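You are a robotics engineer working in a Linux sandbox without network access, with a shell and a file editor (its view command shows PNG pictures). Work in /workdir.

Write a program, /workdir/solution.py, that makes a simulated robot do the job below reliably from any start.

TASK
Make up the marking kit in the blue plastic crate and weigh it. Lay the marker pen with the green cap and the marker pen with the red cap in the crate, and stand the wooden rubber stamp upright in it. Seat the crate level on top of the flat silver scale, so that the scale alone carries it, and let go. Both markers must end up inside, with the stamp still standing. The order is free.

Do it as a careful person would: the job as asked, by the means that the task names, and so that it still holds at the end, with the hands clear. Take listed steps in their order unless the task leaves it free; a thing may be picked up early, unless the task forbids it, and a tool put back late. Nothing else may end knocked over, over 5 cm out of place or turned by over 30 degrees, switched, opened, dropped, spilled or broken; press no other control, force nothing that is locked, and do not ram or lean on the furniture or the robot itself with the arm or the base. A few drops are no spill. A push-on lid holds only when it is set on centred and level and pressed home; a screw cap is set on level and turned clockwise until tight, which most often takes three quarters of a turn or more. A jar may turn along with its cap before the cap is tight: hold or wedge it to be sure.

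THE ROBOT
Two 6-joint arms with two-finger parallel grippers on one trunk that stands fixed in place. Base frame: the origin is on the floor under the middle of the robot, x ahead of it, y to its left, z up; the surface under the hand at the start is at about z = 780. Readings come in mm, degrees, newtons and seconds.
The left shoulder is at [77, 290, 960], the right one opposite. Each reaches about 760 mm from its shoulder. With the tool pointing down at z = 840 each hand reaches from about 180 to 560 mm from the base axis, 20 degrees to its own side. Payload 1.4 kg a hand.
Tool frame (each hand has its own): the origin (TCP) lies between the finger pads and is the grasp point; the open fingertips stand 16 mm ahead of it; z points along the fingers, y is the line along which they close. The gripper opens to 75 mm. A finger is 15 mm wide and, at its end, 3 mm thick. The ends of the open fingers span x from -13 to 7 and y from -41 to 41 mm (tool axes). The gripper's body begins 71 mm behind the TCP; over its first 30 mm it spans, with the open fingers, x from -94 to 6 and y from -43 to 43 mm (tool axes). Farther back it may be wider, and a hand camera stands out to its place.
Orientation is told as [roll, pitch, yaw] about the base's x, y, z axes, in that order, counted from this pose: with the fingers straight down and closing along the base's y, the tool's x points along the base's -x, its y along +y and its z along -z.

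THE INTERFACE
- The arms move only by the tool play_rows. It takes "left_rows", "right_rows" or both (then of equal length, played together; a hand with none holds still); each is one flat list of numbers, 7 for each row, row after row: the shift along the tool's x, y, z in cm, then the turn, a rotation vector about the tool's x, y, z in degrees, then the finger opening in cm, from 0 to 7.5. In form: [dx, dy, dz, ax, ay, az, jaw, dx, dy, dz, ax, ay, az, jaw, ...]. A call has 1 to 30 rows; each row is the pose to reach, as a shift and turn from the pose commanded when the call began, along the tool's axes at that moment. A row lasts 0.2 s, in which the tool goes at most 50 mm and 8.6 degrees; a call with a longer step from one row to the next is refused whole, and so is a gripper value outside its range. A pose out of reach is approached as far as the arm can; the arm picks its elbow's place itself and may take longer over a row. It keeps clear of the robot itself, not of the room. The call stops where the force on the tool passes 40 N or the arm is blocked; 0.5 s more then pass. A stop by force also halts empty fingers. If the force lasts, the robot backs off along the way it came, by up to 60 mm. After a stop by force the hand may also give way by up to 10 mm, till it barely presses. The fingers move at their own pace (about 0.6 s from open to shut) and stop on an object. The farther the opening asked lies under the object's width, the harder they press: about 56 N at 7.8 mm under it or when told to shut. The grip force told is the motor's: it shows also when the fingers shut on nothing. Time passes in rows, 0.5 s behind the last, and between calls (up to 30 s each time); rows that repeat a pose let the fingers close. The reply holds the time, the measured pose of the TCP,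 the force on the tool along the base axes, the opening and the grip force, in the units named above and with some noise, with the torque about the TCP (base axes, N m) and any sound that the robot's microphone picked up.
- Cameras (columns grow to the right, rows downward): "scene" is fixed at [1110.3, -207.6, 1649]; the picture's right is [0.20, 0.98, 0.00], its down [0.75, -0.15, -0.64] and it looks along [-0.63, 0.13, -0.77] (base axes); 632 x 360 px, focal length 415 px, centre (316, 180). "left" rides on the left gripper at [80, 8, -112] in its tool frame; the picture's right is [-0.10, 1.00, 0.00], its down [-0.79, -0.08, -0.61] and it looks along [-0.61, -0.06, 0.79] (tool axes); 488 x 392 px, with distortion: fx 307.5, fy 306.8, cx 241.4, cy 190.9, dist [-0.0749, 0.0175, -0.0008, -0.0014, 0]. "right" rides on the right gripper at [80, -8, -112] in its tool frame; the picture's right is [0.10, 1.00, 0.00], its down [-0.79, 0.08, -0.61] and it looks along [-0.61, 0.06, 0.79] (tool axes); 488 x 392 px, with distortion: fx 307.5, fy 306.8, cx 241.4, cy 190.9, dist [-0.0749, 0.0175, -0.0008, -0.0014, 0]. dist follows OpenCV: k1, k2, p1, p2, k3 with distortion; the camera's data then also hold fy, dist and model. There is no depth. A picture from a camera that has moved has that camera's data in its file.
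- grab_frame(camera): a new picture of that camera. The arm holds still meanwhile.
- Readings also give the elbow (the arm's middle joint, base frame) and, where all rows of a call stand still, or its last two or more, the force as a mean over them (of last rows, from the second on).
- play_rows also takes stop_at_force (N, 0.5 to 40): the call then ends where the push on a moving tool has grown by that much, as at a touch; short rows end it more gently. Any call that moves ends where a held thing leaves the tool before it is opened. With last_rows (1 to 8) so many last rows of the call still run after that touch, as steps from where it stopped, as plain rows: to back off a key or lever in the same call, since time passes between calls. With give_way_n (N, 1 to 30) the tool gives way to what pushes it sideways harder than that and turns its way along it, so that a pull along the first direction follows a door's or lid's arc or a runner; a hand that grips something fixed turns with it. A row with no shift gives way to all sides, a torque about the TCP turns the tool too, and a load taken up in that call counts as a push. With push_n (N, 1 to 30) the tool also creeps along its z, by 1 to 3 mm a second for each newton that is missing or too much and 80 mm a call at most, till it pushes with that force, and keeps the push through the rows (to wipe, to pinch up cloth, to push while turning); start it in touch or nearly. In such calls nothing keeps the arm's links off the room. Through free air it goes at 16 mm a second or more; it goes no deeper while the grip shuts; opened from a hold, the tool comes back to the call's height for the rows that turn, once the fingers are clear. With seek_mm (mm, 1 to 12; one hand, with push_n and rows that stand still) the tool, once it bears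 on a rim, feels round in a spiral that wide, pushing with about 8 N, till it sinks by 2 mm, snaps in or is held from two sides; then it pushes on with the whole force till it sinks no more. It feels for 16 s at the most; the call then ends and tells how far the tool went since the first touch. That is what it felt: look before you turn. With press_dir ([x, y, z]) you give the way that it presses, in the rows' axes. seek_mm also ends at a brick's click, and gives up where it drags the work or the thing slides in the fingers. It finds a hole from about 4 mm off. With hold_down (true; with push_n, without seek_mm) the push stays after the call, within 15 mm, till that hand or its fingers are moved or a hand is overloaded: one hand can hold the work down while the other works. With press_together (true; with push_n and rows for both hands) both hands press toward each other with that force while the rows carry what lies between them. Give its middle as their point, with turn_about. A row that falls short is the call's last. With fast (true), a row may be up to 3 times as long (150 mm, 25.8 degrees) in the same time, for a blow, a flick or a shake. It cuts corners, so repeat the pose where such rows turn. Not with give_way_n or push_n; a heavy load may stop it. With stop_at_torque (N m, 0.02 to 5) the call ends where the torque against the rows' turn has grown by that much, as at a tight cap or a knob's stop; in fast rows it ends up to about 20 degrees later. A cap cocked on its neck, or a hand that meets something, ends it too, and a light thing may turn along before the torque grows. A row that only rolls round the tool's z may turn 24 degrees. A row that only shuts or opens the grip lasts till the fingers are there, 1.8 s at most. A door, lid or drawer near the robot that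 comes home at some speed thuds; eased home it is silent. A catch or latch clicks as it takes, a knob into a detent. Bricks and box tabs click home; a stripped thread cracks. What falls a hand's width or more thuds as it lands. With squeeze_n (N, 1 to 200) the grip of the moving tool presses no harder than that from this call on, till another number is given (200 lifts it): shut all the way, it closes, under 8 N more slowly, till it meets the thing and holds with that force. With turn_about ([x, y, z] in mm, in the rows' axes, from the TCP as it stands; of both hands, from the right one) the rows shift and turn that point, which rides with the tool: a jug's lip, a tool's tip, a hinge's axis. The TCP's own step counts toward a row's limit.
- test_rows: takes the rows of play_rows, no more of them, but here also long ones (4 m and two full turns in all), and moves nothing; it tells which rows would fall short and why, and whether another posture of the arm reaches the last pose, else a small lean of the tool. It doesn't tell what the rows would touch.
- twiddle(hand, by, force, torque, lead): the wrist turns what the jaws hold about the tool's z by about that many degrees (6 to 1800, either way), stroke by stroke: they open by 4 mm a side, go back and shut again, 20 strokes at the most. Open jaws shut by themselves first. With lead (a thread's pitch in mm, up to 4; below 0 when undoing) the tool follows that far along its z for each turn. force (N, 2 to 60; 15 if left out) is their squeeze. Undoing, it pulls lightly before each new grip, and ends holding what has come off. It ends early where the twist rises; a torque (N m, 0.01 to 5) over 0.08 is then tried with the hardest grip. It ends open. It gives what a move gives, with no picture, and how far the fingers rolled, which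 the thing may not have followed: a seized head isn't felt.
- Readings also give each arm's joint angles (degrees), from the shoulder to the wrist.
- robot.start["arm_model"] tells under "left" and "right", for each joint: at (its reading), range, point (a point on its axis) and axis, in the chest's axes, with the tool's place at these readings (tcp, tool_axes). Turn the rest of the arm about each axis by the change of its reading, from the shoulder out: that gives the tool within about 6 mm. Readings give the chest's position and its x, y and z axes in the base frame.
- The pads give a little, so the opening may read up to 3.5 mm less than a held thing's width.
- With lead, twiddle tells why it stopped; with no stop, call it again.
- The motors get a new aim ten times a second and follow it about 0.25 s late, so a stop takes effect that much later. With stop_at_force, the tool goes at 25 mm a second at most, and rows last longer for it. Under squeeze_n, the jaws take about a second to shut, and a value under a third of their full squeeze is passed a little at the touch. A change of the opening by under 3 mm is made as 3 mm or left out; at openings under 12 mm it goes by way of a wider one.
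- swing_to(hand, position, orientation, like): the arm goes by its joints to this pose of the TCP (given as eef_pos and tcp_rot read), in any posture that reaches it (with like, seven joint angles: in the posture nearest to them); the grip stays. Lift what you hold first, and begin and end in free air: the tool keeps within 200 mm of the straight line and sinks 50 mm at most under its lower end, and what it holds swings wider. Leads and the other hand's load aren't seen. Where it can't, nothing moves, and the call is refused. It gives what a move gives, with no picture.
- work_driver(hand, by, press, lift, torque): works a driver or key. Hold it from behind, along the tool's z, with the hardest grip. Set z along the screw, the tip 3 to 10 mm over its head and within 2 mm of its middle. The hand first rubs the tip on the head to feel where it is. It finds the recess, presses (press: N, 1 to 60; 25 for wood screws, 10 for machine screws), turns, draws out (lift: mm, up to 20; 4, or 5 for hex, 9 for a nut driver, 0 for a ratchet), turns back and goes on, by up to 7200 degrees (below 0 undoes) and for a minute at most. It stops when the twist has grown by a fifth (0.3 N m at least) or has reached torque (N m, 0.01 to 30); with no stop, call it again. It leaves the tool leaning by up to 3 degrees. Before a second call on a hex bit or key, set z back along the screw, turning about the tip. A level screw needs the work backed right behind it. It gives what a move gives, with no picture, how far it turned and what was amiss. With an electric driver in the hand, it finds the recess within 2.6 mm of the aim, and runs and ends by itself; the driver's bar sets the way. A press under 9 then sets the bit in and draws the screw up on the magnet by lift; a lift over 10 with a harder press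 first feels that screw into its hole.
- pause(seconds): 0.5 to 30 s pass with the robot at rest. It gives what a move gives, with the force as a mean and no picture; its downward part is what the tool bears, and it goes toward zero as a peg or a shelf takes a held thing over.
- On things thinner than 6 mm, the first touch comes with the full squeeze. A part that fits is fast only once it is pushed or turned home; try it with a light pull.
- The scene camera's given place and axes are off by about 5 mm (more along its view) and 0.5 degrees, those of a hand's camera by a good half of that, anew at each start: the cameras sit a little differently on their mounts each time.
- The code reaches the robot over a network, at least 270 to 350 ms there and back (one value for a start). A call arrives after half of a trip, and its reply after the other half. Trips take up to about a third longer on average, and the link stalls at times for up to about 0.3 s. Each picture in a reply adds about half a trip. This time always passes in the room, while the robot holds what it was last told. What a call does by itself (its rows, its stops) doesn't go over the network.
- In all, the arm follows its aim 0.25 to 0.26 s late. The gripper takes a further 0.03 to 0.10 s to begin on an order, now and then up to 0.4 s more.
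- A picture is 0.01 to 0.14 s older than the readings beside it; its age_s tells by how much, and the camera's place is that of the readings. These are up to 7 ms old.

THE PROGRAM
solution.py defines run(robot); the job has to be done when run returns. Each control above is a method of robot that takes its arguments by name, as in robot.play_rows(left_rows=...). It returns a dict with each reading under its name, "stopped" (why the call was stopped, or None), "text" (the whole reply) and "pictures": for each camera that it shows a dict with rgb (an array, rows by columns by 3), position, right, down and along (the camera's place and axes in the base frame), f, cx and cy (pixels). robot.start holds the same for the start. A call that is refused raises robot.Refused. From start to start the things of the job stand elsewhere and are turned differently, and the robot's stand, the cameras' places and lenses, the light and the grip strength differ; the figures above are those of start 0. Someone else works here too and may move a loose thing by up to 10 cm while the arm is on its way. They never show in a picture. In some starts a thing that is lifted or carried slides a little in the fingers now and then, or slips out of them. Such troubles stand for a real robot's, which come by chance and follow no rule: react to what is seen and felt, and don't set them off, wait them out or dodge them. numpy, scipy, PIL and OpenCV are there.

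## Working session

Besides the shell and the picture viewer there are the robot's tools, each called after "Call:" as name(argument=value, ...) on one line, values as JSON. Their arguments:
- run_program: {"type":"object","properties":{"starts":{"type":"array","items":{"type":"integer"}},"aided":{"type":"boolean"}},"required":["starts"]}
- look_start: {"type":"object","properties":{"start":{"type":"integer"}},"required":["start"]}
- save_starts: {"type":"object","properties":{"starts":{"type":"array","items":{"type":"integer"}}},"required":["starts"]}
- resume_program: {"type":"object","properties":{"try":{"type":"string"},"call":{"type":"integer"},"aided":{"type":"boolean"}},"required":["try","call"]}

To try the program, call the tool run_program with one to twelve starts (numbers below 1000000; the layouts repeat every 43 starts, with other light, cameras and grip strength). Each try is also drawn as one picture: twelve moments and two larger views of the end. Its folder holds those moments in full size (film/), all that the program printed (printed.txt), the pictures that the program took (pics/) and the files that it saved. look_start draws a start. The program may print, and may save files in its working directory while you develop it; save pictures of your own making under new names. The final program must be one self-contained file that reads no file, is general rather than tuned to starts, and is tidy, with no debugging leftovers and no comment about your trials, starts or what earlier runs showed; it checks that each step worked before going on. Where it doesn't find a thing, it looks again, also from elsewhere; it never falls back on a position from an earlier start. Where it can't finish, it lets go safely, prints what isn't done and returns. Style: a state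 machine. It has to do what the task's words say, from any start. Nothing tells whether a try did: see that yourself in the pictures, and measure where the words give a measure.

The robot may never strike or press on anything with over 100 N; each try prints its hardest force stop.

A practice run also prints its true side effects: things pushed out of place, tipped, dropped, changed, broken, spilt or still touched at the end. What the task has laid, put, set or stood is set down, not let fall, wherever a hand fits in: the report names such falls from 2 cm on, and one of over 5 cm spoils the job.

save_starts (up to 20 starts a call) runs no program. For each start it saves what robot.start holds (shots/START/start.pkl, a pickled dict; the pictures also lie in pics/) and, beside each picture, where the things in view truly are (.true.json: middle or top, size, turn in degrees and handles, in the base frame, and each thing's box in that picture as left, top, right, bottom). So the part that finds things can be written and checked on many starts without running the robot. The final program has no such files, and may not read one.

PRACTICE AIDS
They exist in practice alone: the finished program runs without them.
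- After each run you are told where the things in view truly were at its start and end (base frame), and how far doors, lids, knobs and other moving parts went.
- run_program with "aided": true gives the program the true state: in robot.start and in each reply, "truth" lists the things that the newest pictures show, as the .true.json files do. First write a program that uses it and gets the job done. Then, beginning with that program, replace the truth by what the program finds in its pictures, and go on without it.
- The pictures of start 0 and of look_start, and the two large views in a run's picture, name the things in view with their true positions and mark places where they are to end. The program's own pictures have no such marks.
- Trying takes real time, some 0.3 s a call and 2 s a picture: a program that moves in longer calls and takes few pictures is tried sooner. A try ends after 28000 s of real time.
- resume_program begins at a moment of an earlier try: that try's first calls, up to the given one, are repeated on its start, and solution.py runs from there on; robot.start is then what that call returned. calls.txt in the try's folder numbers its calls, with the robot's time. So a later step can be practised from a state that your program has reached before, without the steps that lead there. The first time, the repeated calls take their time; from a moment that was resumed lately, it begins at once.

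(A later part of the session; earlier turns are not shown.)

```bash
cd /workdir; cat src/d_plan.py
```

```text
# ---------------------------------------------------------------- planning

PAD, KNOB_PAD = np.array([-2.0, 0.0, 7.0]), np.array([-3.0, 0.0, 1.0])
DRAW_LEAN, SEAT_LEAN = rad(15), rad(10)


class Thing:
    """A part of the kit: where it is or seems to be, and its pose in the crate once it is there."""

    def __init__(self, name):
        self.name = name
        self.pose = self.in_crate = None
        self.fell = False
        self.score = self.tries = self.misses = self.relays = 0

    @property
    def sure(self):
        return self.score > self.sure_score

    @property
    def upright(self):
        return self.pose.R[2, 2] > 0.9

    @property
    def packed(self):
        return self.in_crate is not None and self.upright

    def fits(self, width):
        return self.widths[0] < width < self.widths[1]

    def middle(self, pose):
        return pose.to_base(self.shape[:, :3].mean(0))

    def balls(self, pose):
        return np.column_stack([pose.to_base(self.shape[:, :3]), self.shape[:, 3]])


class Pen(Thing):
    """A marker, named by its cap's colour. Its pose is that of its middle."""
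    shape = grid(np.linspace(-59, 59, 8), [0], [0], [PEN_RADIUS])
    widths, jaw, hover, reach, sure_score = (12, 25), 44.0, 70.0, 640.0, 0.45
    rise, rake_height, grip, grip_span, most_roll = PEN_RADIUS, 3.0, np.zeros(3), 40.0, rad(28)
    landings = [(Pose(np.zeros(3), turn('x', rad(roll))), (roll / 25) ** 2) for roll in range(-27, 28, 9)]
    rests = []

    @property
    def title(self):
        return f'the {self.name} marker'

    def box(self):
        return Box(self.pose, np.array([PEN_HALF, PEN_RADIUS, PEN_RADIUS]))

    def retreat(self, axes):
        """The shift that frees open fingers, with these axes, from the thing."""
        return 45 * UP

    def blobs(self, view):
        return view.blobs(self.name, 20, 2500)

    def fit(self, view, pixel, floor):
        pose, score = fit_pen(view, pixel, self.name, floor)
        near = score > 0.25 and np.linalg.norm(pose.p - view.pose.p) < 320
        return refit_pen(view, pose, self.name) if near else pose, score

    def grasps(self, side, boxes):
        return flank_grasps(side, self, boxes)

    def levelled(self, hold):
        """A pose in the tool frame that the thing has as good as the given one, and that suits a set-down."""
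        return hold @ Pose(np.zeros(3), turn('x', np.arctan2(hold.R[2, 1], -hold.R[2, 2])))


class Stamp(Thing):
    """The rubber stamp. Its pose is that of the middle of its sole."""
    title = 'the stamp'
    shape = np.array([[0, 0, KNOB_HEIGHT, KNOB_RADIUS], [-17, 0, 14, 18], [17, 0, 14, 18], [0, 0, 34, 9]])
    widths, jaw, hover, sure_score = (25, 39), WIDE_OPEN, 105.0, 0.62
    rise, rake_height, grip, grip_span, most_roll = 0.0, 7.0, 11 * UP, 8.0, rad(20)
    landings = [(Pose(UP * half * abs(np.sin(rad(lean))), turn(axis, rad(lean))), (lean / easy) ** 2)
                for axis, half, easy, leans in (('y', 31, 10, (-33, -22, -11, 0, 11, 22, 33)), ('x', 16, 5, (-16, -8, 8, 16)))
                for lean in leans]
    rests = [(pose, 18.0) for rest, pose in STAMP_RESTS.items() if rest != 'upright']

    @property
    def reach(self):
        return 550.0 if self.in_crate is None else 440.0

    def box(self):
        return Box.standing(self.pose, [31, KNOB_RADIUS], KNOB_HEIGHT + KNOB_RADIUS)

    def retreat(self, axes):
        return -self.hover * axes[..., 2]

    def blobs(self, view):
        return view.blobs('wood', 120, 9000)

    def fit(self, view, pixel, floor):
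        """The rest that fits best; that the stamp lies is sure only from near by."""
        upright, *others = (fit_stamp(view, pixel, floor, rest) for rest in STAMP_RESTS)
        pose, score = max(others, key=lambda fit: fit[1])
        if score < upright[1] + 0.04:
            return upright
        return pose, score if view.on_plane(pixel, floor)[1] < 2 else min(score, self.sure_score)

    def grasps(self, side, boxes):
        return (flank_grasps(side, self, boxes) if self.upright else []) + knob_grasps(side, self, boxes)

    def levelled(self, hold):
        return hold


@dataclass
class Choice:
    """A tool pose with its cost, the pose that the thing has with it, and how it is gripped."""
    cost: float = np.inf
    tool: Pose = None
    thing: Pose = None
    squeeze: float = 40.0
    on_floor: bool = True


def crate_walls(crate):
    (long, wide), half = CRATE_HALF, CRATE_WALL / 2
    return [Box.standing(crate @ Pose(sign * np.array(middle)), size, CRATE_HEIGHT) for sign in (1, -1)
            for middle, size in (([long - half, 0, 0], [half, wide]), ([0, wide - half, 0], [long, half]))]


def rate(side, places, axes, backs, boxes, ground, jaw, load=NO_LOAD, room=40.0, least=6.0):
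    """The cost of tool poses and of the straight ways back from them: near joint limits, boxes or the ground."""
    stops = places + np.multiply.outer([0, 0.5, 1], np.broadcast_to(backs, places.shape))
    joints, slack = inverse(side, stops, np.broadcast_to(axes, stops.shape + (3,)))
    slack = slack.min(0)
    costs = np.full(len(places), np.inf)
    able = slack > 0
    if able.any():
        middles, radii = body_balls(side, joints[:, able], jaw, load)
        free = gaps(middles, radii, boxes)
        ends = len(load) + 6
        height = (middles[0, :, ends:, 2] - radii[ends:]).min(-1) - ground
        tips, body = free[..., :ends].min((0, 2)), free[..., ends:].min((0, 2))
        cost = (3 * ramp(tips, 0.7 * room, 0) ** 2 + 16 * ramp(tips, 9, -4) ** 2 + 8 * ramp(body, room, 0) ** 2
                + 4 * ramp(height, 22, 0) ** 2 + 1.5 * ramp(slack[able], rad(14), 0) ** 2 + 3 * ramp(slack[able], rad(4), 0))
        costs[able] = np.where((tips > -4) & (body > least) & (height > 6), cost, np.inf)
    return costs


def best_of_each(kinds, costs):
    """For each kind that has a finite cost, the index of its least."""
    return [np.where(kinds == kind, costs, np.inf).argmin() for kind in np.unique(kinds[np.isfinite(costs)])]


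def flank_grasps(side, thing, boxes):
    """The best grasp across a marker, or across the stamp's block, for each pitch of the fingers along it."""
    along, aside, flip, skew, roll, pitch = grid(
        thing.grip_span * np.linspace(-1, 1, 5), [-6, 0, 6], [0, np.pi], rad([-24, -12, 0, 12, 24]),
        thing.most_roll * np.linspace(-1, 1, 9), rad(np.arange(-45, 31, 7.5))).T
    yaw = thing.pose.yaw + flip + skew
    axes = tool_axes(yaw, roll, pitch)
    grips = thing.grip + np.outer(along, [1, 0, 0])
    places = thing.pose.to_base(grips + np.outer(aside, [0, 1, 0])) - axes @ PAD
    costs = (1.6 * (along / thing.grip_span) ** 2 + (skew / rad(14)) ** 2 * (1 + (pitch / rad(25)) ** 2)
             + (aside / 8) ** 2 + 2.4 * (roll / thing.most_roll) ** 2 + (pitch / rad(35)) ** 2
             + rate(side, places, axes, -thing.hover * axes[..., 2], boxes, thing.pose.p[2] - thing.rise, thing.jaw))
    grasps = []
    for i in best_of_each(pitch, costs):
        tool = Pose(places[i], axes[i])
        held = turn('z', yaw[i]) @ turn('x', roll[i]) @ turn('z', flip[i])
        grasps.append(Choice(costs[i], tool, Pose(tool.to_base(PAD) - held @ grips[i], held)))
    return grasps


def knob_grasps(side, stamp, boxes):
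    """The best grasp of the stamp's knob, which is the less firm hold, for each slant of the fingers to its handle."""
    yaw, roll, pitch = grid(rad(np.arange(0, 360, 10)), rad(np.arange(-32, 33, 8)), rad(np.arange(-48, 49, 8))).T
    axes = tool_axes(yaw, roll, pitch)
    knob = stamp.pose.to_base(UP * KNOB_HEIGHT)
    handle = stamp.pose.R[:, 2] @ axes
    aside, slant = np.arcsin(handle[:, 1]), np.arctan2(handle[:, 0], -handle[:, 2])
    places = knob - 6 * stamp.pose.R[:, 2] - axes @ KNOB_PAD
    ground = min(stamp.pose.p[2], knob[2] - KNOB_RADIUS)
    costs = (14 + (aside / rad(18)) ** 2 + (roll / rad(22)) ** 2 + (pitch / rad(35)) ** 2
             + rate(side, places, axes, -stamp.hover * axes[..., 2], boxes, ground, stamp.jaw, least=13))
    costs[(np.abs(aside) > rad(25)) | (slant < -rad(145)) | (slant > rad(105))] = np.inf
    kinds = 100 * np.round(aside / rad(16)) + np.round(slant / rad(10))
    return [Choice(costs[i], Pose(places[i], axes[i]), stamp.pose, 20.0, False) for i in best_of_each(kinds, costs)]


@dataclass
class Room:
    """Where a thing may be set down: spots (x, y, z, yaw) and landings (poses on a spot), each with its cost."""
    spots: np.ndarray
    costs: np.ndarray
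    landings: list


def plan_set_down(side, thing, hold, room, boxes, most=np.inf):
    """The best way, below a cost, to set down a thing that is held at a pose in the tool frame.

    A stamp that stays lying should point its knob at the arm, which can then stand it up.
    """
    best = Choice()
    middles, spins = room.spots[:, :3] + UP * thing.rise, turn('z', room.spots[:, 3])
    pointing_away = 1 + (unit(middles - shoulder(side)) * spins[:, :, 0]).sum(-1)
    for landing, extra in sorted(room.landings, key=lambda option: option[1]):
        if extra < min(best.cost, most):
            tool, lying = landing @ thing.levelled(hold).inverse(), landing.R[2, 2] < 0.5
            places, axes = middles + spins @ tool.p, spins @ tool.R
            costs = extra + room.costs + 4 * lying * pointing_away + rate(
                side, places, axes, thing.retreat(axes), boxes, room.spots[0, 2], thing.jaw - 8, thing.balls(hold), 45, 14)
            i = costs.argmin()
            if costs[i] < best.cost:
                spot = Pose(middles[i], spins[i])
                best = Choice(costs[i], Pose(places[i], axes[i]), spot @ landing if lying else spot)
    return best


def plan_transfer(side, thing, room, boxes):
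    """The best grasp that allows the thing to be set down, with the cost of both, and that set-down."""
    best, best_landing = Choice(), Choice()
    for grasp in sorted(thing.grasps(side, boxes), key=lambda choice: choice.cost):
        if grasp.cost < best.cost:
            landing = plan_set_down(side, thing, grasp.tool.inverse() @ grasp.thing, room, boxes, best.cost - grasp.cost)
            grasp.cost += landing.cost
            if grasp.cost < best.cost:
                best, best_landing = grasp, landing
    return best, best_landing


def plan_rake(side, taker, thing, floor, boxes, near_edge):
    """A pose of one arm's shut fingers behind a thing, and the push that frees it or brings it nearer to the taker."""
    balls = thing.balls(thing.pose)
    centres, radii, middle = balls[:, :3], balls[:, 3], thing.middle(thing.pose)

    def awkwardness(push):
        distance = np.linalg.norm((middle + push - shoulder(taker))[:2])
        return (max(distance - 420, 0) / 55) ** 2 + (max(50 - gaps(centres + push, radii, boxes).min(), 0) / 25) ** 2

    best, best_push = Choice(), None
    yaw, roll, pitch = grid(rad(np.arange(0, 360, 15)), rad(np.arange(-60, 61, 6)), rad(np.arange(-48, 49, 8))).T
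    axes = tool_axes(yaw, roll, pitch)
    free = min(gaps(centres, radii, boxes).min() - 1, 15)
    for heading, length, lead in grid(rad(np.arange(0, 360, 22.5)), [70, 130], [24, 40]):
        along, across, _ = turn('z', heading).T
        push = length * along
        if (gaps(centres + np.multiply.outer([0.3, 0.6, 1], push)[:, None], radii, boxes).min() < free
                or awkwardness(push) > awkwardness(0) - 0.3 or middle[0] + push[0] < min(near_edge + 100, middle[0])):
            continue
        in_line = np.abs((centres - middle) @ across) < radii + 10
        extent = ((middle - centres) @ along + radii)[in_line].max()
        places = at_height((middle - (extent + lead) * along)[:2], floor + thing.rake_height) - FINGERTIP * axes[..., 2]
        costs = sum(rate(side, places, axes, back, boxes, floor, 0.0) for back in (45 * UP, push))
        costs += (np.arccos(-axes[:, 2, 2]) / rad(22)) ** 2 + (extent / 28) ** 2 + awkwardness(push) - lead / 10
        i = costs.argmin()
        if costs[i] < best.cost:
            best, best_push = Choice(costs[i], Pose(places[i], axes[i])), push + (lead - 24) * along
    return best, best_push


def plan_look(side, point, boxes, walls):
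    """A tool pose from which the hand's camera sees a point, past the fingers and the crate's walls."""
    yaw, roll, pitch, distance = grid(
        rad(np.arange(-150, 151, 15)), rad([-30, -15, 0, 15, 30]), rad(np.arange(-50, 21, 10)), [260, 320, 390, 470]).T
    axes = tool_axes(yaw, roll, pitch)
    sight = axes @ unit(np.array([-0.34, 0, 0.94]))
    places = point - distance[:, None] * sight - axes @ [80, 8 * SIDES[side], -112]
    line = point - np.arange(40, 300, 15)[:, None, None] * sight
    costs = ((np.arccos(-sight[:, 2]) / rad(30)) ** 2 + ((distance - 260) / 150) ** 2 + (roll / rad(40)) ** 2
             + 6 * ramp(gaps(line, 0, walls).min(0), 35, 0) ** 2
             + rate(side, places, axes, np.zeros(3), boxes, TABLE + 60, WIDE_OPEN, room=70, least=30))
    i = costs.argmin()
    return Choice(costs[i], Pose(places[i], axes[i]))


def support_margin(scale, points):
    """How far points lie inside the outline of the scale."""
    return (SCALE_HALF - np.abs(scale.to_local(at_height(points, TABLE))[..., :2])).min(-1)


def parcel_gap(stands, parcels):
    """For a stack of crate stands, the distance of the crate's foot from the nearest parcel."""
    foot = spread(stands, at_height(outline(CRATE_HALF, 14, 20)[0], 0), TABLE + 40)
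    return gaps(foot, 0, parcels).min(-1)


def seat_for_crate(scale, parcels, yaw_now):
    """The stand on the scale that is nearest to its middle and leaves room to the parcels."""
    dx, dy, yaw = grid(np.arange(-45, 1, 5), np.arange(0, 61, 5), rad([-6, -3, 0, 3, 6])).T
    stands = np.stack([scale.p[0] + dx, scale.p[1] + dy, yaw, 0 * yaw], -1)
    far = ramp(scale.p[0], 550, 750)
    costs = (((dx + 25 * far) / 25) ** 2 + ((dy - 10) / 30) ** 2 + (yaw / rad(4)) ** 2 + ((yaw - yaw_now) / rad(12)) ** 2
             + (np.maximum(28 - parcel_gap(stands, parcels), 0) / 7) ** 2
             + (np.maximum(60 - support_margin(scale, stands[:, :2]), 0) / 8) ** 2)
    return stands[costs.argmin()]


def drawn_stand(stand, seat, share):
    """The crate's stand, with its right side raised, at a share of the way to its seat."""
    between = stand + share * (seat - stand)
    between[3] = np.interp(np.linalg.norm(seat[:2] - between[:2]), [0, 70], [SEAT_LEAN, DRAW_LEAN])
    return between


def overreach(stands, loads):
    """How far crate stands lie beyond the easy reach of the arms for their loads, which are (side, thing)."""
    return np.max([np.linalg.norm(stands[..., :2] - shoulder(side)[:2], axis=-1) - thing.reach
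                   for side, thing in loads], axis=0)


def stand_within_reach(stand, loads, fixtures, near_edge):
    """A stand nearer to the robot, that the crate can be slid to without meeting anything or crowding its loads."""
    dx, dy, yaw = grid(np.arange(-200, 1, 10), np.arange(-40, 61, 10), [0, -stand[2] / 2, -stand[2]]).T
    stands = stand + np.stack([dx, dy, yaw, 0 * yaw], -1)
    rim = at_height(outline(CRATE_HALF, 14, 15)[0], 0)

    def room(boxes, shares):
        return np.min([gaps(spread(stand + share * (stands - stand), rim, TABLE + 9), 0, boxes) for share in shares], (0, 2))

    costs = ((np.maximum(overreach(stands, loads) + 15, 0) / 20) ** 2 + (dx / 150) ** 2 + (dy / 40) ** 2
             + (stands[:, 2] / rad(12)) ** 2 + (np.maximum(near_edge + 80 - stands[:, 0], 0) / 5) ** 2
             + (np.maximum(35 - room(fixtures, (0.4, 0.7, 1)), 0) / 8) ** 2)
    for _, thing in loads:
        if thing.in_crate is None:
            free = room([thing.box()], (0.4, 0.7, 1))
            costs += (np.maximum(65 - free, 0) / 18) ** 2 + (np.maximum(min(50, *room([thing.box()], [0])) - free, 0) / 3) ** 2
    return stands[costs.argmin()]


def wall_retreat(axes):
    """The shift that takes open fingers, with these axes, off a wall of the crate."""
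    return -70 * unit(axes[..., 2] - UP)


def plan_crate_grip(side, stand, seat, scale, boxes):
    """The tool's pose on the right wall, in the crate's frame, that serves for the whole way to the seat."""
    along, pitch, depth = grid(np.arange(-160, 41, 10), rad(np.arange(-60, -4, 5)), [18, 25, 32]).T
    local_axes = tool_axes(0 * pitch, 0 * pitch, pitch)
    local = np.stack([along, np.full_like(along, CRATE_WALL / 2 - CRATE_HALF[1]), CRATE_HEIGHT - depth], -1)
    balls = hand_balls(side, WIDE_OPEN)
    free = gaps(local[:, None] + balls[:, :3] @ np.swapaxes(local_axes, 1, 2), balls[:, 3], crate_walls(Pose(np.zeros(3))))
    free = free.min(-1)
    costs = np.where(free > 2, (along / 90) ** 2 + ((depth - 28) / 12) ** 2 + 3 * ramp(free, 18, 0) ** 2, np.inf)
    for crate in (crate_pose(stand, scale), crate_pose(seat, scale)):
        axes = crate.R @ local_axes
        costs += rate(side, crate.to_base(local), axes, wall_retreat(axes), boxes, TABLE, WIDE_OPEN)
    for share in (0, 0.5, 1):
        crate = crate_pose(drawn_stand(stand, seat, share), scale)
        costs += rate(side, crate.to_base(local), crate.R @ local_axes, 12 * UP, boxes, TABLE, CRATE_WALL)
    i = costs.argmin()
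    return Choice(costs[i], Pose(local[i], local_axes[i]))
```

```bash
cd /workdir; cat src/b_vision.py
```

```text
# ---------------------------------------------------------------- seeing

def ramp(value, low, high):
    return np.clip((value - low) / (high - low), 0, 1)


class View:
    """One picture, with its camera and a map (0 to 1) for each colour of interest."""

    def __init__(self, picture):
        axes = np.array([picture['right'], picture['down'], picture['along']], float).T
        self.pose = Pose(np.array(picture['position'], float), axes)
        self.focal = np.array([picture['f'], picture.get('fy', picture['f'])], float)
        self.centre = np.array([picture['cx'], picture['cy']], float)
        self.dist = np.array(picture.get('dist', np.zeros(5)), float)
        rgb = cv2.GaussianBlur(np.asarray(picture['rgb'], np.float32), (0, 0), 0.6)
        level = np.log(rgb + 12)
        chroma = level - level[..., 1:2]
        greyish = (np.abs(chroma).max(-1) < 0.35) & (rgb.max(-1) < 245) & (rgb.max(-1) > 20)
        if greyish.any():
            level -= np.median(chroma[greyish], 0)
        r, g, b = np.moveaxis(level, -1, 0)
        hue = (r - g) / np.maximum(r - b, 0.05)
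        self.light, self.peak, self.warmth = level.min(-1), level.max(-1), r - b
        self.colour = {
            'blue': ramp(np.minimum(b - g, 0.6 * (b - r)), 0.1, 0.3),
            'green': ramp(g - np.maximum(r, b), 0.12, 0.34),
            'red': ramp(r - g, 0.25, 0.6) * ramp(hue, 0.62, 0.8),
            'wood': ramp(r - b, 0.2, 0.5) * ramp(hue, 0.8, 0.62) * ramp(hue, 0.1, 0.25),
        }
        self.hidden = np.zeros(r.shape, np.uint8)

    def project(self, points):
        local = self.pose.to_local(points)
        depth = np.maximum(local[..., 2], 1.0)
        x, y = np.clip(local[..., 0] / depth, -2, 2), np.clip(local[..., 1] / depth, -2, 2)
        k1, k2, p1, p2, k3 = self.dist
        r2 = x * x + y * y
        gain = 1 + r2 * (k1 + r2 * (k2 + r2 * k3))
        bent = [x * gain + 2 * p1 * x * y + p2 * (r2 + 2 * x * x), y * gain + p1 * (r2 + 2 * y * y) + 2 * p2 * x * y]
        return np.stack(bent, -1) * self.focal + self.centre

    def on_plane(self, pixel, z):
        """The point at height z that a pixel shows, and the size of that pixel there."""
        flat = ((np.asarray(pixel, float) - self.centre) / self.focal).reshape(1, 1, 2)
        ray = self.pose.R @ np.append(cv2.undistortPoints(flat, np.eye(3), self.dist).ravel(), 1)
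        depth = (z - self.pose.p[2]) / min(ray[2], -1e-3)
        return self.pose.p + depth * ray, depth / self.focal[0]

    def sample(self, image, pixels, outside=0.0):
        return ndimage.map_coordinates(image, [pixels[..., 1], pixels[..., 0]], order=1, cval=outside)

    def draw(self, parts):
        """The silhouette of convex parts, each given by its corner points."""
        mask = np.zeros(self.light.shape, np.uint8)
        for part in parts:
            hull = cv2.convexHull(np.round(self.project(part) * 16).astype(np.int32))
            cv2.fillConvexPoly(mask, hull, 1, shift=4)
        return mask

    def hide(self, centres, radii):
        """Mark what lies behind these balls as unseen."""
        depths = self.pose.to_local(centres)[:, 2]
        for pixel, radius, depth in zip(self.project(centres), radii, depths):
            if depth > 1.5 * radius:
                cv2.circle(self.hidden, tuple(int(v) for v in pixel), int(radius * self.focal[0] / depth) + 3, 1, -1)

    def screened(self, walls, place):
        """This picture, with those of the crate's walls that stand before a place marked as unseen."""
        corners = grid([-1, 1], [-1, 1], [-1, 1])
        between = [wall.pose.to_base(corners * (wall.half + 8)) for wall in walls
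                   if wall.pose.to_local([self.pose.p, place])[:, wall.half.argmin()].prod() < 0]
        view = copy.copy(self)
        blue = cv2.dilate((self.colour['blue'] > 0.3).astype(np.uint8), np.ones((3, 3)))
        view.hidden = self.hidden | (self.draw(between) & blue)
        return view

    def blobs(self, colour, least, most):
        """The middles of a colour's patches within the work area, with an area between two bounds; the largest first."""
        mask = cv2.morphologyEx((self.colour[colour] > 0.5).astype(np.uint8), cv2.MORPH_CLOSE, np.ones((5, 5)))
        _, _, stats, middles = cv2.connectedComponentsWithStats(mask)
        found = []
        for pixels, middle in zip(stats[1:, cv2.CC_STAT_AREA], middles[1:]):
            place, size = self.on_plane(middle, TABLE + 30)
            steep = unit(self.pose.p - place)[2] > np.sin(LEAST_DIP)
            if pixels >= 4 and least < pixels * size ** 2 < most and steep and in_work_area(place):
                found.append((pixels * size ** 2, middle))
        return [middle for _, middle in sorted(found, key=lambda blob: -blob[0])]


def in_work_area(place):
    return 170 < place[0] < 1050 and abs(place[1]) < 640


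def narrow_down(score, best, spans, rounds=5, count=5):
    """Climb a score, which takes a stack of guesses, on ever finer grids."""
    steps = grid(*[np.linspace(-1, 1, count)] * len(best))
    spans, value = np.array(spans, float), 0.0
    for _ in range(rounds):
        guesses = best + steps * spans
        values = score(guesses)
        best, value, spans = guesses[values.argmax()], float(values.max()), spans * 0.5
    return best, value


def spread(guesses, points, z):
    """Model points set at each guess of (x, y, yaw)."""
    return points @ np.swapaxes(turn('z', guesses[:, 2]), 1, 2) + at_height(guesses[:, None, :2], z)


def simplex(cost, first, steps, effort=300):
    first = np.array(first, float)
    corners = np.vstack([first, first + np.diag(steps)])
    options = dict(initial_simplex=corners, maxfev=effort, xatol=0.2, fatol=1e-4)
    result = optimize.minimize(cost, first, method='Nelder-Mead', options=options)
    return result.x, float(result.fun)


def overlap(view, mask, drawn):
    """Shared part of a mask and a model's silhouette over their union, with unseen pixels left out."""
    seen = 1 - view.hidden
    drawn = drawn & seen
    shared = cv2.countNonZero(drawn & mask)
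    return shared / max(cv2.countNonZero(drawn | (mask & seen)), 1)


SCALE_TOP = at_height(outline(SCALE_HALF, 16, 8)[0], SCALE_HEIGHT)
CRATE_HULL = np.vstack([at_height(outline(CRATE_HALF - inset, 14, 400)[0], z) for inset, z in ((3, 2), (0, 168))])


def crate_patch(view):
    """The largest blue patch of the work area and those near it, which an arm may have cut off; holes are filled in."""
    mask = cv2.morphologyEx((view.colour['blue'] > 0.6).astype(np.uint8), cv2.MORPH_CLOSE, np.ones((3, 3)))
    mask = cv2.morphologyEx(ndimage.binary_fill_holes(mask).astype(np.uint8), cv2.MORPH_OPEN, np.ones((7, 7)))
    _, labels, stats, middles = cv2.connectedComponentsWithStats(mask)
    places, sizes = zip(*(view.on_plane(middle, TABLE + CRATE_HEIGHT / 2) for middle in middles))
    for label in np.argsort(-stats[1:, cv2.CC_STAT_AREA]) + 1:
        if in_work_area(places[label]) and stats[label, cv2.CC_STAT_AREA] * sizes[label] ** 2 > 20000:
            near = np.linalg.norm(np.array(places) - places[label], axis=1) < 330
            return mask & near[labels], places[label]
    return None, None


def crate_pose(stand, scale=None):
    """The middle of the underside for a stand (x, y, yaw, lean); a lean raises the right side.

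    The crate is as low as the table and the scale let it be.
    """
    x, y, yaw, lean = stand
    pose = Pose(np.array([x, y, 0.0]), turn('z', yaw) @ turn('x', -lean))
    height = TABLE + abs(np.sin(lean)) * (CRATE_HALF[1] - 5)
    if scale is not None:
        below = pose.to_local(scale.to_base(SCALE_TOP) - UP * (TABLE + SCALE_HEIGHT))
        covered = (np.abs(below[:, :2]) < CRATE_HALF - 15).all(-1)
        if covered.any():
            height = max(height, TABLE + SCALE_HEIGHT + below[covered, 2].max())
    return pose.shifted(UP * height)


def resting_lean(stand, scale):
    """The lean that the crate takes by itself."""
    return min(rad(np.arange(0, 12, 0.5)), key=lambda lean: crate_pose([*stand[:3], lean], scale).p[2])


def fit_crate(view, scale, lean, guess=None):
    """The stand (x, y, yaw, lean) of a crate with a known lean, from its silhouette, or None."""
    mask, place = crate_patch(view)
    if mask is None:
        return None

    def stand(v):
        return np.array([v[0], v[1], wrap(rad(v[2]), np.pi), lean])

    def cost(v):
        return -overlap(view, mask, view.draw([crate_pose(stand(v), scale).to_base(CRATE_HULL)]))

    firsts = sorted(([*place[:2], yaw] for yaw in range(-90, 90, 15)), key=cost)[:2]
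    if guess is not None:
        firsts[1] = [*guess[:2], np.degrees(guess[2])]
    best, _ = min((simplex(cost, first, [15, 15, 4]) for first in firsts), key=lambda fit: fit[1])
    best, value = simplex(cost, best, [5, 5, 1.5])
    return stand(best) if -value > 0.85 else None


def fit_plate(view, half, z, middle, reach, clear_of, bright=False):
    """The flat rounded rectangle at height z, near a middle and clear of a box, whose edges show best: (pose, score)."""
    cell = 3.0
    count = int((reach + np.linalg.norm(half) + 15) / cell)
    steps = np.arange(-count, count + 1) * cell
    places = at_height(grid(steps, steps).reshape(len(steps), -1, 2) + middle[:2], z)
    pixels = view.project(places)
    blocked = cv2.dilate(np.maximum(view.hidden, view.colour['blue'] > 0.6).astype(np.uint8), np.ones((5, 5)))
    seen = cv2.erode((view.sample(blocked, pixels, 1) == 0).astype(np.float32), np.ones((5, 5)))
    grain = view.on_plane(view.project(at_height(middle[:2], z)), z)[1]
    light = view.sample(cv2.GaussianBlur(view.light, (0, 0), max(0.3, 0.4 * cell / grain)), pixels)
    light = cv2.GaussianBlur(light, (0, 0), 0.8)
    slope_x, slope_y = np.gradient(light)
    points, normals = outline(half, 16, cell)
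    size = 2 * int(np.linalg.norm(half) / cell + 2) + 1
    inside = (np.abs(steps)[:, None] <= reach) & (np.abs(steps) <= reach) & (clear_of.distance(places) > 0.7 * half[1])

    def gather(image, offsets):
        kernel = np.zeros((size, size), np.float32)
        np.add.at(kernel, tuple(np.round(offsets / cell).astype(int).T + size // 2), 1 / len(offsets))
        return cv2.filter2D(image.astype(np.float32), -1, kernel, borderType=cv2.BORDER_CONSTANT)

    def firm(slope):
        return slope / (np.abs(slope) + 0.04)

    face = grid(np.arange(14 - half[0], half[0] - 14, 6), np.arange(14 - half[1], half[1] - 14, 6))
    roughness = firm(np.hypot(slope_x, slope_y)) * seen
    best = (None, -1.0)
    for yaw in rad(np.arange(-90, 90, 2.5)):
        spin = turn('z', yaw)[:2, :2]
        total = 0
        for axis in (0, 1):
            across, along = spin[:, axis], spin[:, 1 - axis]
            edge = firm(slope_x * across[0] + slope_y * across[1])
            clutter = np.abs(firm(slope_x * along[0] + slope_y * along[1]))
            for sign in (1, -1):
                side = points[normals[:, axis] * sign > 0.9] @ spin.T
                total = total + gather(((-sign * edge if bright else np.abs(edge)) - 0.7 * clutter) * seen, side) / 4
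        score = total / (gather(seen, points @ spin.T) + 0.25) * 1.25
        if not bright:
            score = score - 0.4 * gather(roughness, face @ spin.T) / (gather(seen, face @ spin.T) + 0.01)
        row, column = np.unravel_index(np.where(inside, score, -1).argmax(), score.shape)
        if score[row, column] > best[1]:
            best = (Pose.flat(middle[0] + steps[row], middle[1] + steps[column], TABLE, yaw), float(score[row, column]))
    return best


PEN_CAP = grid(np.linspace(22, 63, 6), [-5, 0, 5], [0])
PEN_TAIL = grid([-64], [-4, 0, 4], [0])
PEN_BARREL = grid(np.linspace(-54, 12, 7), [-4, 4], [0])
PEN_FLANKS = grid(np.linspace(-54, 12, 7), [-16, 16], [0])
PEN_AROUND = np.vstack([grid(np.linspace(22, 63, 5), [-15, 15], [0]), grid([-73, 73], [-4, 0, 4], [0]), PEN_BARREL])


def fit_pen(view, pixel, colour, floor):
    """The pen whose cap or tail shows at a pixel, lying at a floor's height: (pose with x toward the cap, score)."""
    z = floor + PEN_RADIUS
    tint = view.colour[colour]

    def score(guesses):
        def read(image, points, outside=0.0):
            return view.sample(image, view.project(spread(guesses, points, z)), outside)
        flanks = read(view.light, PEN_FLANKS, 9.0)
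        contrast = ramp(read(view.light, PEN_BARREL) - flanks, 0, 0.9).mean(-1)
        return (read(tint, PEN_CAP).mean(-1) + 0.35 * read(tint, PEN_TAIL).mean(-1) + 0.65 * contrast
                - 1.2 * read(tint, PEN_AROUND).mean(-1)) / 2

    place = view.on_plane(pixel, z)[0]
    along, yaw = grid([-63, -52, -42, -32, -22, 64], rad(np.arange(0, 360, 5))).T
    guesses = np.stack([place[0] + along * np.cos(yaw), place[1] + along * np.sin(yaw), yaw], -1)
    fits = [narrow_down(score, first, [8, 8, rad(7)]) for first in guesses[np.argsort(-score(guesses))[:3]]]
    (x, y, heading), value = max(fits, key=lambda fit: fit[1])
    return Pose.flat(x, y, z, heading), value


def ball(radius, z):
    lift, around = rad(grid(np.arange(-75, 90, 25), np.arange(0, 360, 24))).T
    return radius * np.stack([np.cos(lift) * np.cos(around), np.cos(lift) * np.sin(around), np.sin(lift)], -1) + z * UP


def ring(radius, z):
    around = rad(np.arange(0, 360, 24))
    return at_height(radius * np.stack([np.cos(around), np.sin(around)], -1), z)


PEN_PARTS = [np.vstack([ring(radius, first), ring(radius, last)])[:, ::-1]
             for first, last, radius in ((-PEN_HALF, -60.5, 8.0), (-60.5, 17.5, 8.0), (17.5, PEN_HALF, 8.8))]


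def refit_pen(view, guess, colour):
    """A better pose for a pen seen from near by, from the silhouettes of its tail, barrel and cap.

    Its size in the picture helps to tell its distance, which the camera's height alone tells badly at a slant.
    """
    near = (view.draw([guess.to_base(part * [1, 2, 2]) for part in PEN_PARTS]) > view.hidden)
    tinted = near & (view.colour[colour] > 0.5)
    if tinted.sum() < 30:
        return guess
    ground, white = np.exp(np.percentile(view.light[near], [30, 92]))
    tint = view.colour[colour] * (0.45 + 0.55 * ramp(view.peak - np.percentile(view.peak[tinted], 80), -0.9, -0.5))
    barrel = ramp(np.exp(view.light), 0.85 * ground + 0.15 * white, 0.45 * ground + 0.55 * white) * (1 - tint)
    fits = [((2 * shown - 1) * (1 - view.hidden) / near.sum()).astype(np.float32) for shown in (tint, barrel, tint)]
    ray = unit(guess.p - view.pose.p)

    def pose(v):
        return (guess @ Pose.flat(v[0], v[1], 0, rad(v[2]))).shifted(v[3] * ray)

    def cost(v):
        pen, covered = pose(v), np.zeros_like(view.hidden)
        total = 0.004 * (v[3] * ray[2] / 10) ** 2
        eye = np.clip(pen.to_local(view.pose.p)[0], -61, 18)
        for i in np.argsort(np.abs(eye - np.array([-61, np.clip(eye, -60, 17), 18]))):
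            drawn = view.draw([pen.to_base(PEN_PARTS[i])]) & ~covered
            total -= cv2.mean(fits[i], drawn)[0] * cv2.countNonZero(drawn)
            covered |= drawn
        return total

    yaws = (0, 180) if abs(ray @ guess.R[:, 0]) > 0.6 else (0,)
    firsts = [min(grid(np.arange(-45, 46, 15), [0], [yaw], [-20, 0, 20]), key=cost) for yaw in yaws]
    fit, _ = min((simplex(cost, first, [10, 3, 4, 12], 120) for first in firsts), key=lambda fit: fit[1])
    fit, _ = simplex(cost, fit, [5, 1.5, 2, 8])
    return pose(fit) if abs(fit[3] * ray[2]) < 35 else guess


STAMP_PARTS = [grid([-29.5, 29.5], [-15, 15], [2.5, 17]), np.vstack([ring(9.5, 17), ring(7.4, 32)]),
               np.vstack([ring(7.4, 32), ring(8, 41)]), np.vstack([ring(8, 41), ball(16.3, KNOB_HEIGHT - 1)])]
STAMP_RESTS = {
    'upright': Pose(np.zeros(3)),
    'on its face': Pose(np.array([-30.0, 0, 16]), turn('y', rad(90)) @ turn('z', rad(90))),
    'on its end': Pose(np.array([-30.0, 0, 31]), turn('y', rad(107))),
}


def stamp_patch(view, place, size):
    """The stamp's wood, sole, label and highlights near a place, without its dim mirror image in the bench."""
    near = view.draw([place + ball(70, 0)]) > 0
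    wood = near & (view.colour['wood'] > 0.5)
    if not wood.any():
        return wood.astype(np.uint8)
    light, warmth = view.light - np.median(view.light[wood]), view.warmth / np.median(view.warmth[wood])
    sole = near & (view.colour['wood'] + view.colour['red'] > 0.5) & (warmth < 1.3)
    warm = (warmth > 0.5) & np.where(wood, light > -0.7, sole & (light > -1.1))
    labels, _ = ndimage.label(warm)
    areas = np.bincount(labels.ravel(), (warm & wood).ravel())
    mask = (areas[labels] > 0.15 * areas.max()).astype(np.uint8)
    if mask.any():
        hull = cv2.fillConvexPoly(np.zeros_like(mask), cv2.convexHull(cv2.findNonZero(mask)), 1)
        mask |= hull & (light > 0) & (view.colour['blue'] < 0.3)
    kernel = cv2.getStructuringElement(cv2.MORPH_ELLIPSE, (2 * int(4 / size) + 1,) * 2)
    return ndimage.binary_fill_holes(cv2.morphologyEx(mask, cv2.MORPH_CLOSE, kernel)).astype(np.uint8)


def stamp_silhouette(view, pose):
    return view.draw([pose.to_base(part) for part in STAMP_PARTS])


def fit_stamp(view, pixel, floor, rest):
    """The stamp at a pixel, resting in the given way at a floor's height: (pose of the middle of its sole, score).

    Its size in the picture helps to tell its distance, which the camera's height alone tells badly at a slant.
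    """
    place, size = view.on_plane(pixel, floor + (35 if rest == 'upright' else 16))
    mask, ray = stamp_patch(view, place, size), unit(place - view.pose.p)

    def pose(v):
        return Pose.flat(place[0] + v[0], place[1] + v[1], floor, rad(v[2])).shifted(v[3] * ray) @ STAMP_RESTS[rest]

    def cost(v):
        return 0.02 * (v[3] * ray[2] / 10) ** 2 - overlap(view, mask, stamp_silhouette(view, pose(v)))

    firsts = [min(grid([-12, 0, 12], [-12, 0, 12], [yaw], [0]), key=cost) for yaw in range(0, 180 if rest == 'upright' else 360, 30)]
    fit, _ = min((simplex(cost, first, [6, 6, 15, 15], 60) for first in sorted(firsts, key=cost)[:4]), key=lambda fit: fit[1])
    fit, value = simplex(cost, fit, [3, 3, 8, 10])
    drawn = stamp_silhouette(view, pose(fit))
    in_sight = (drawn & ~view.hidden).sum() / max(drawn.sum(), 1)
    return pose(fit).shifted(-fit[3] * ray[2] * UP), -value * ramp(in_sight, 0.1, 0.6)
```

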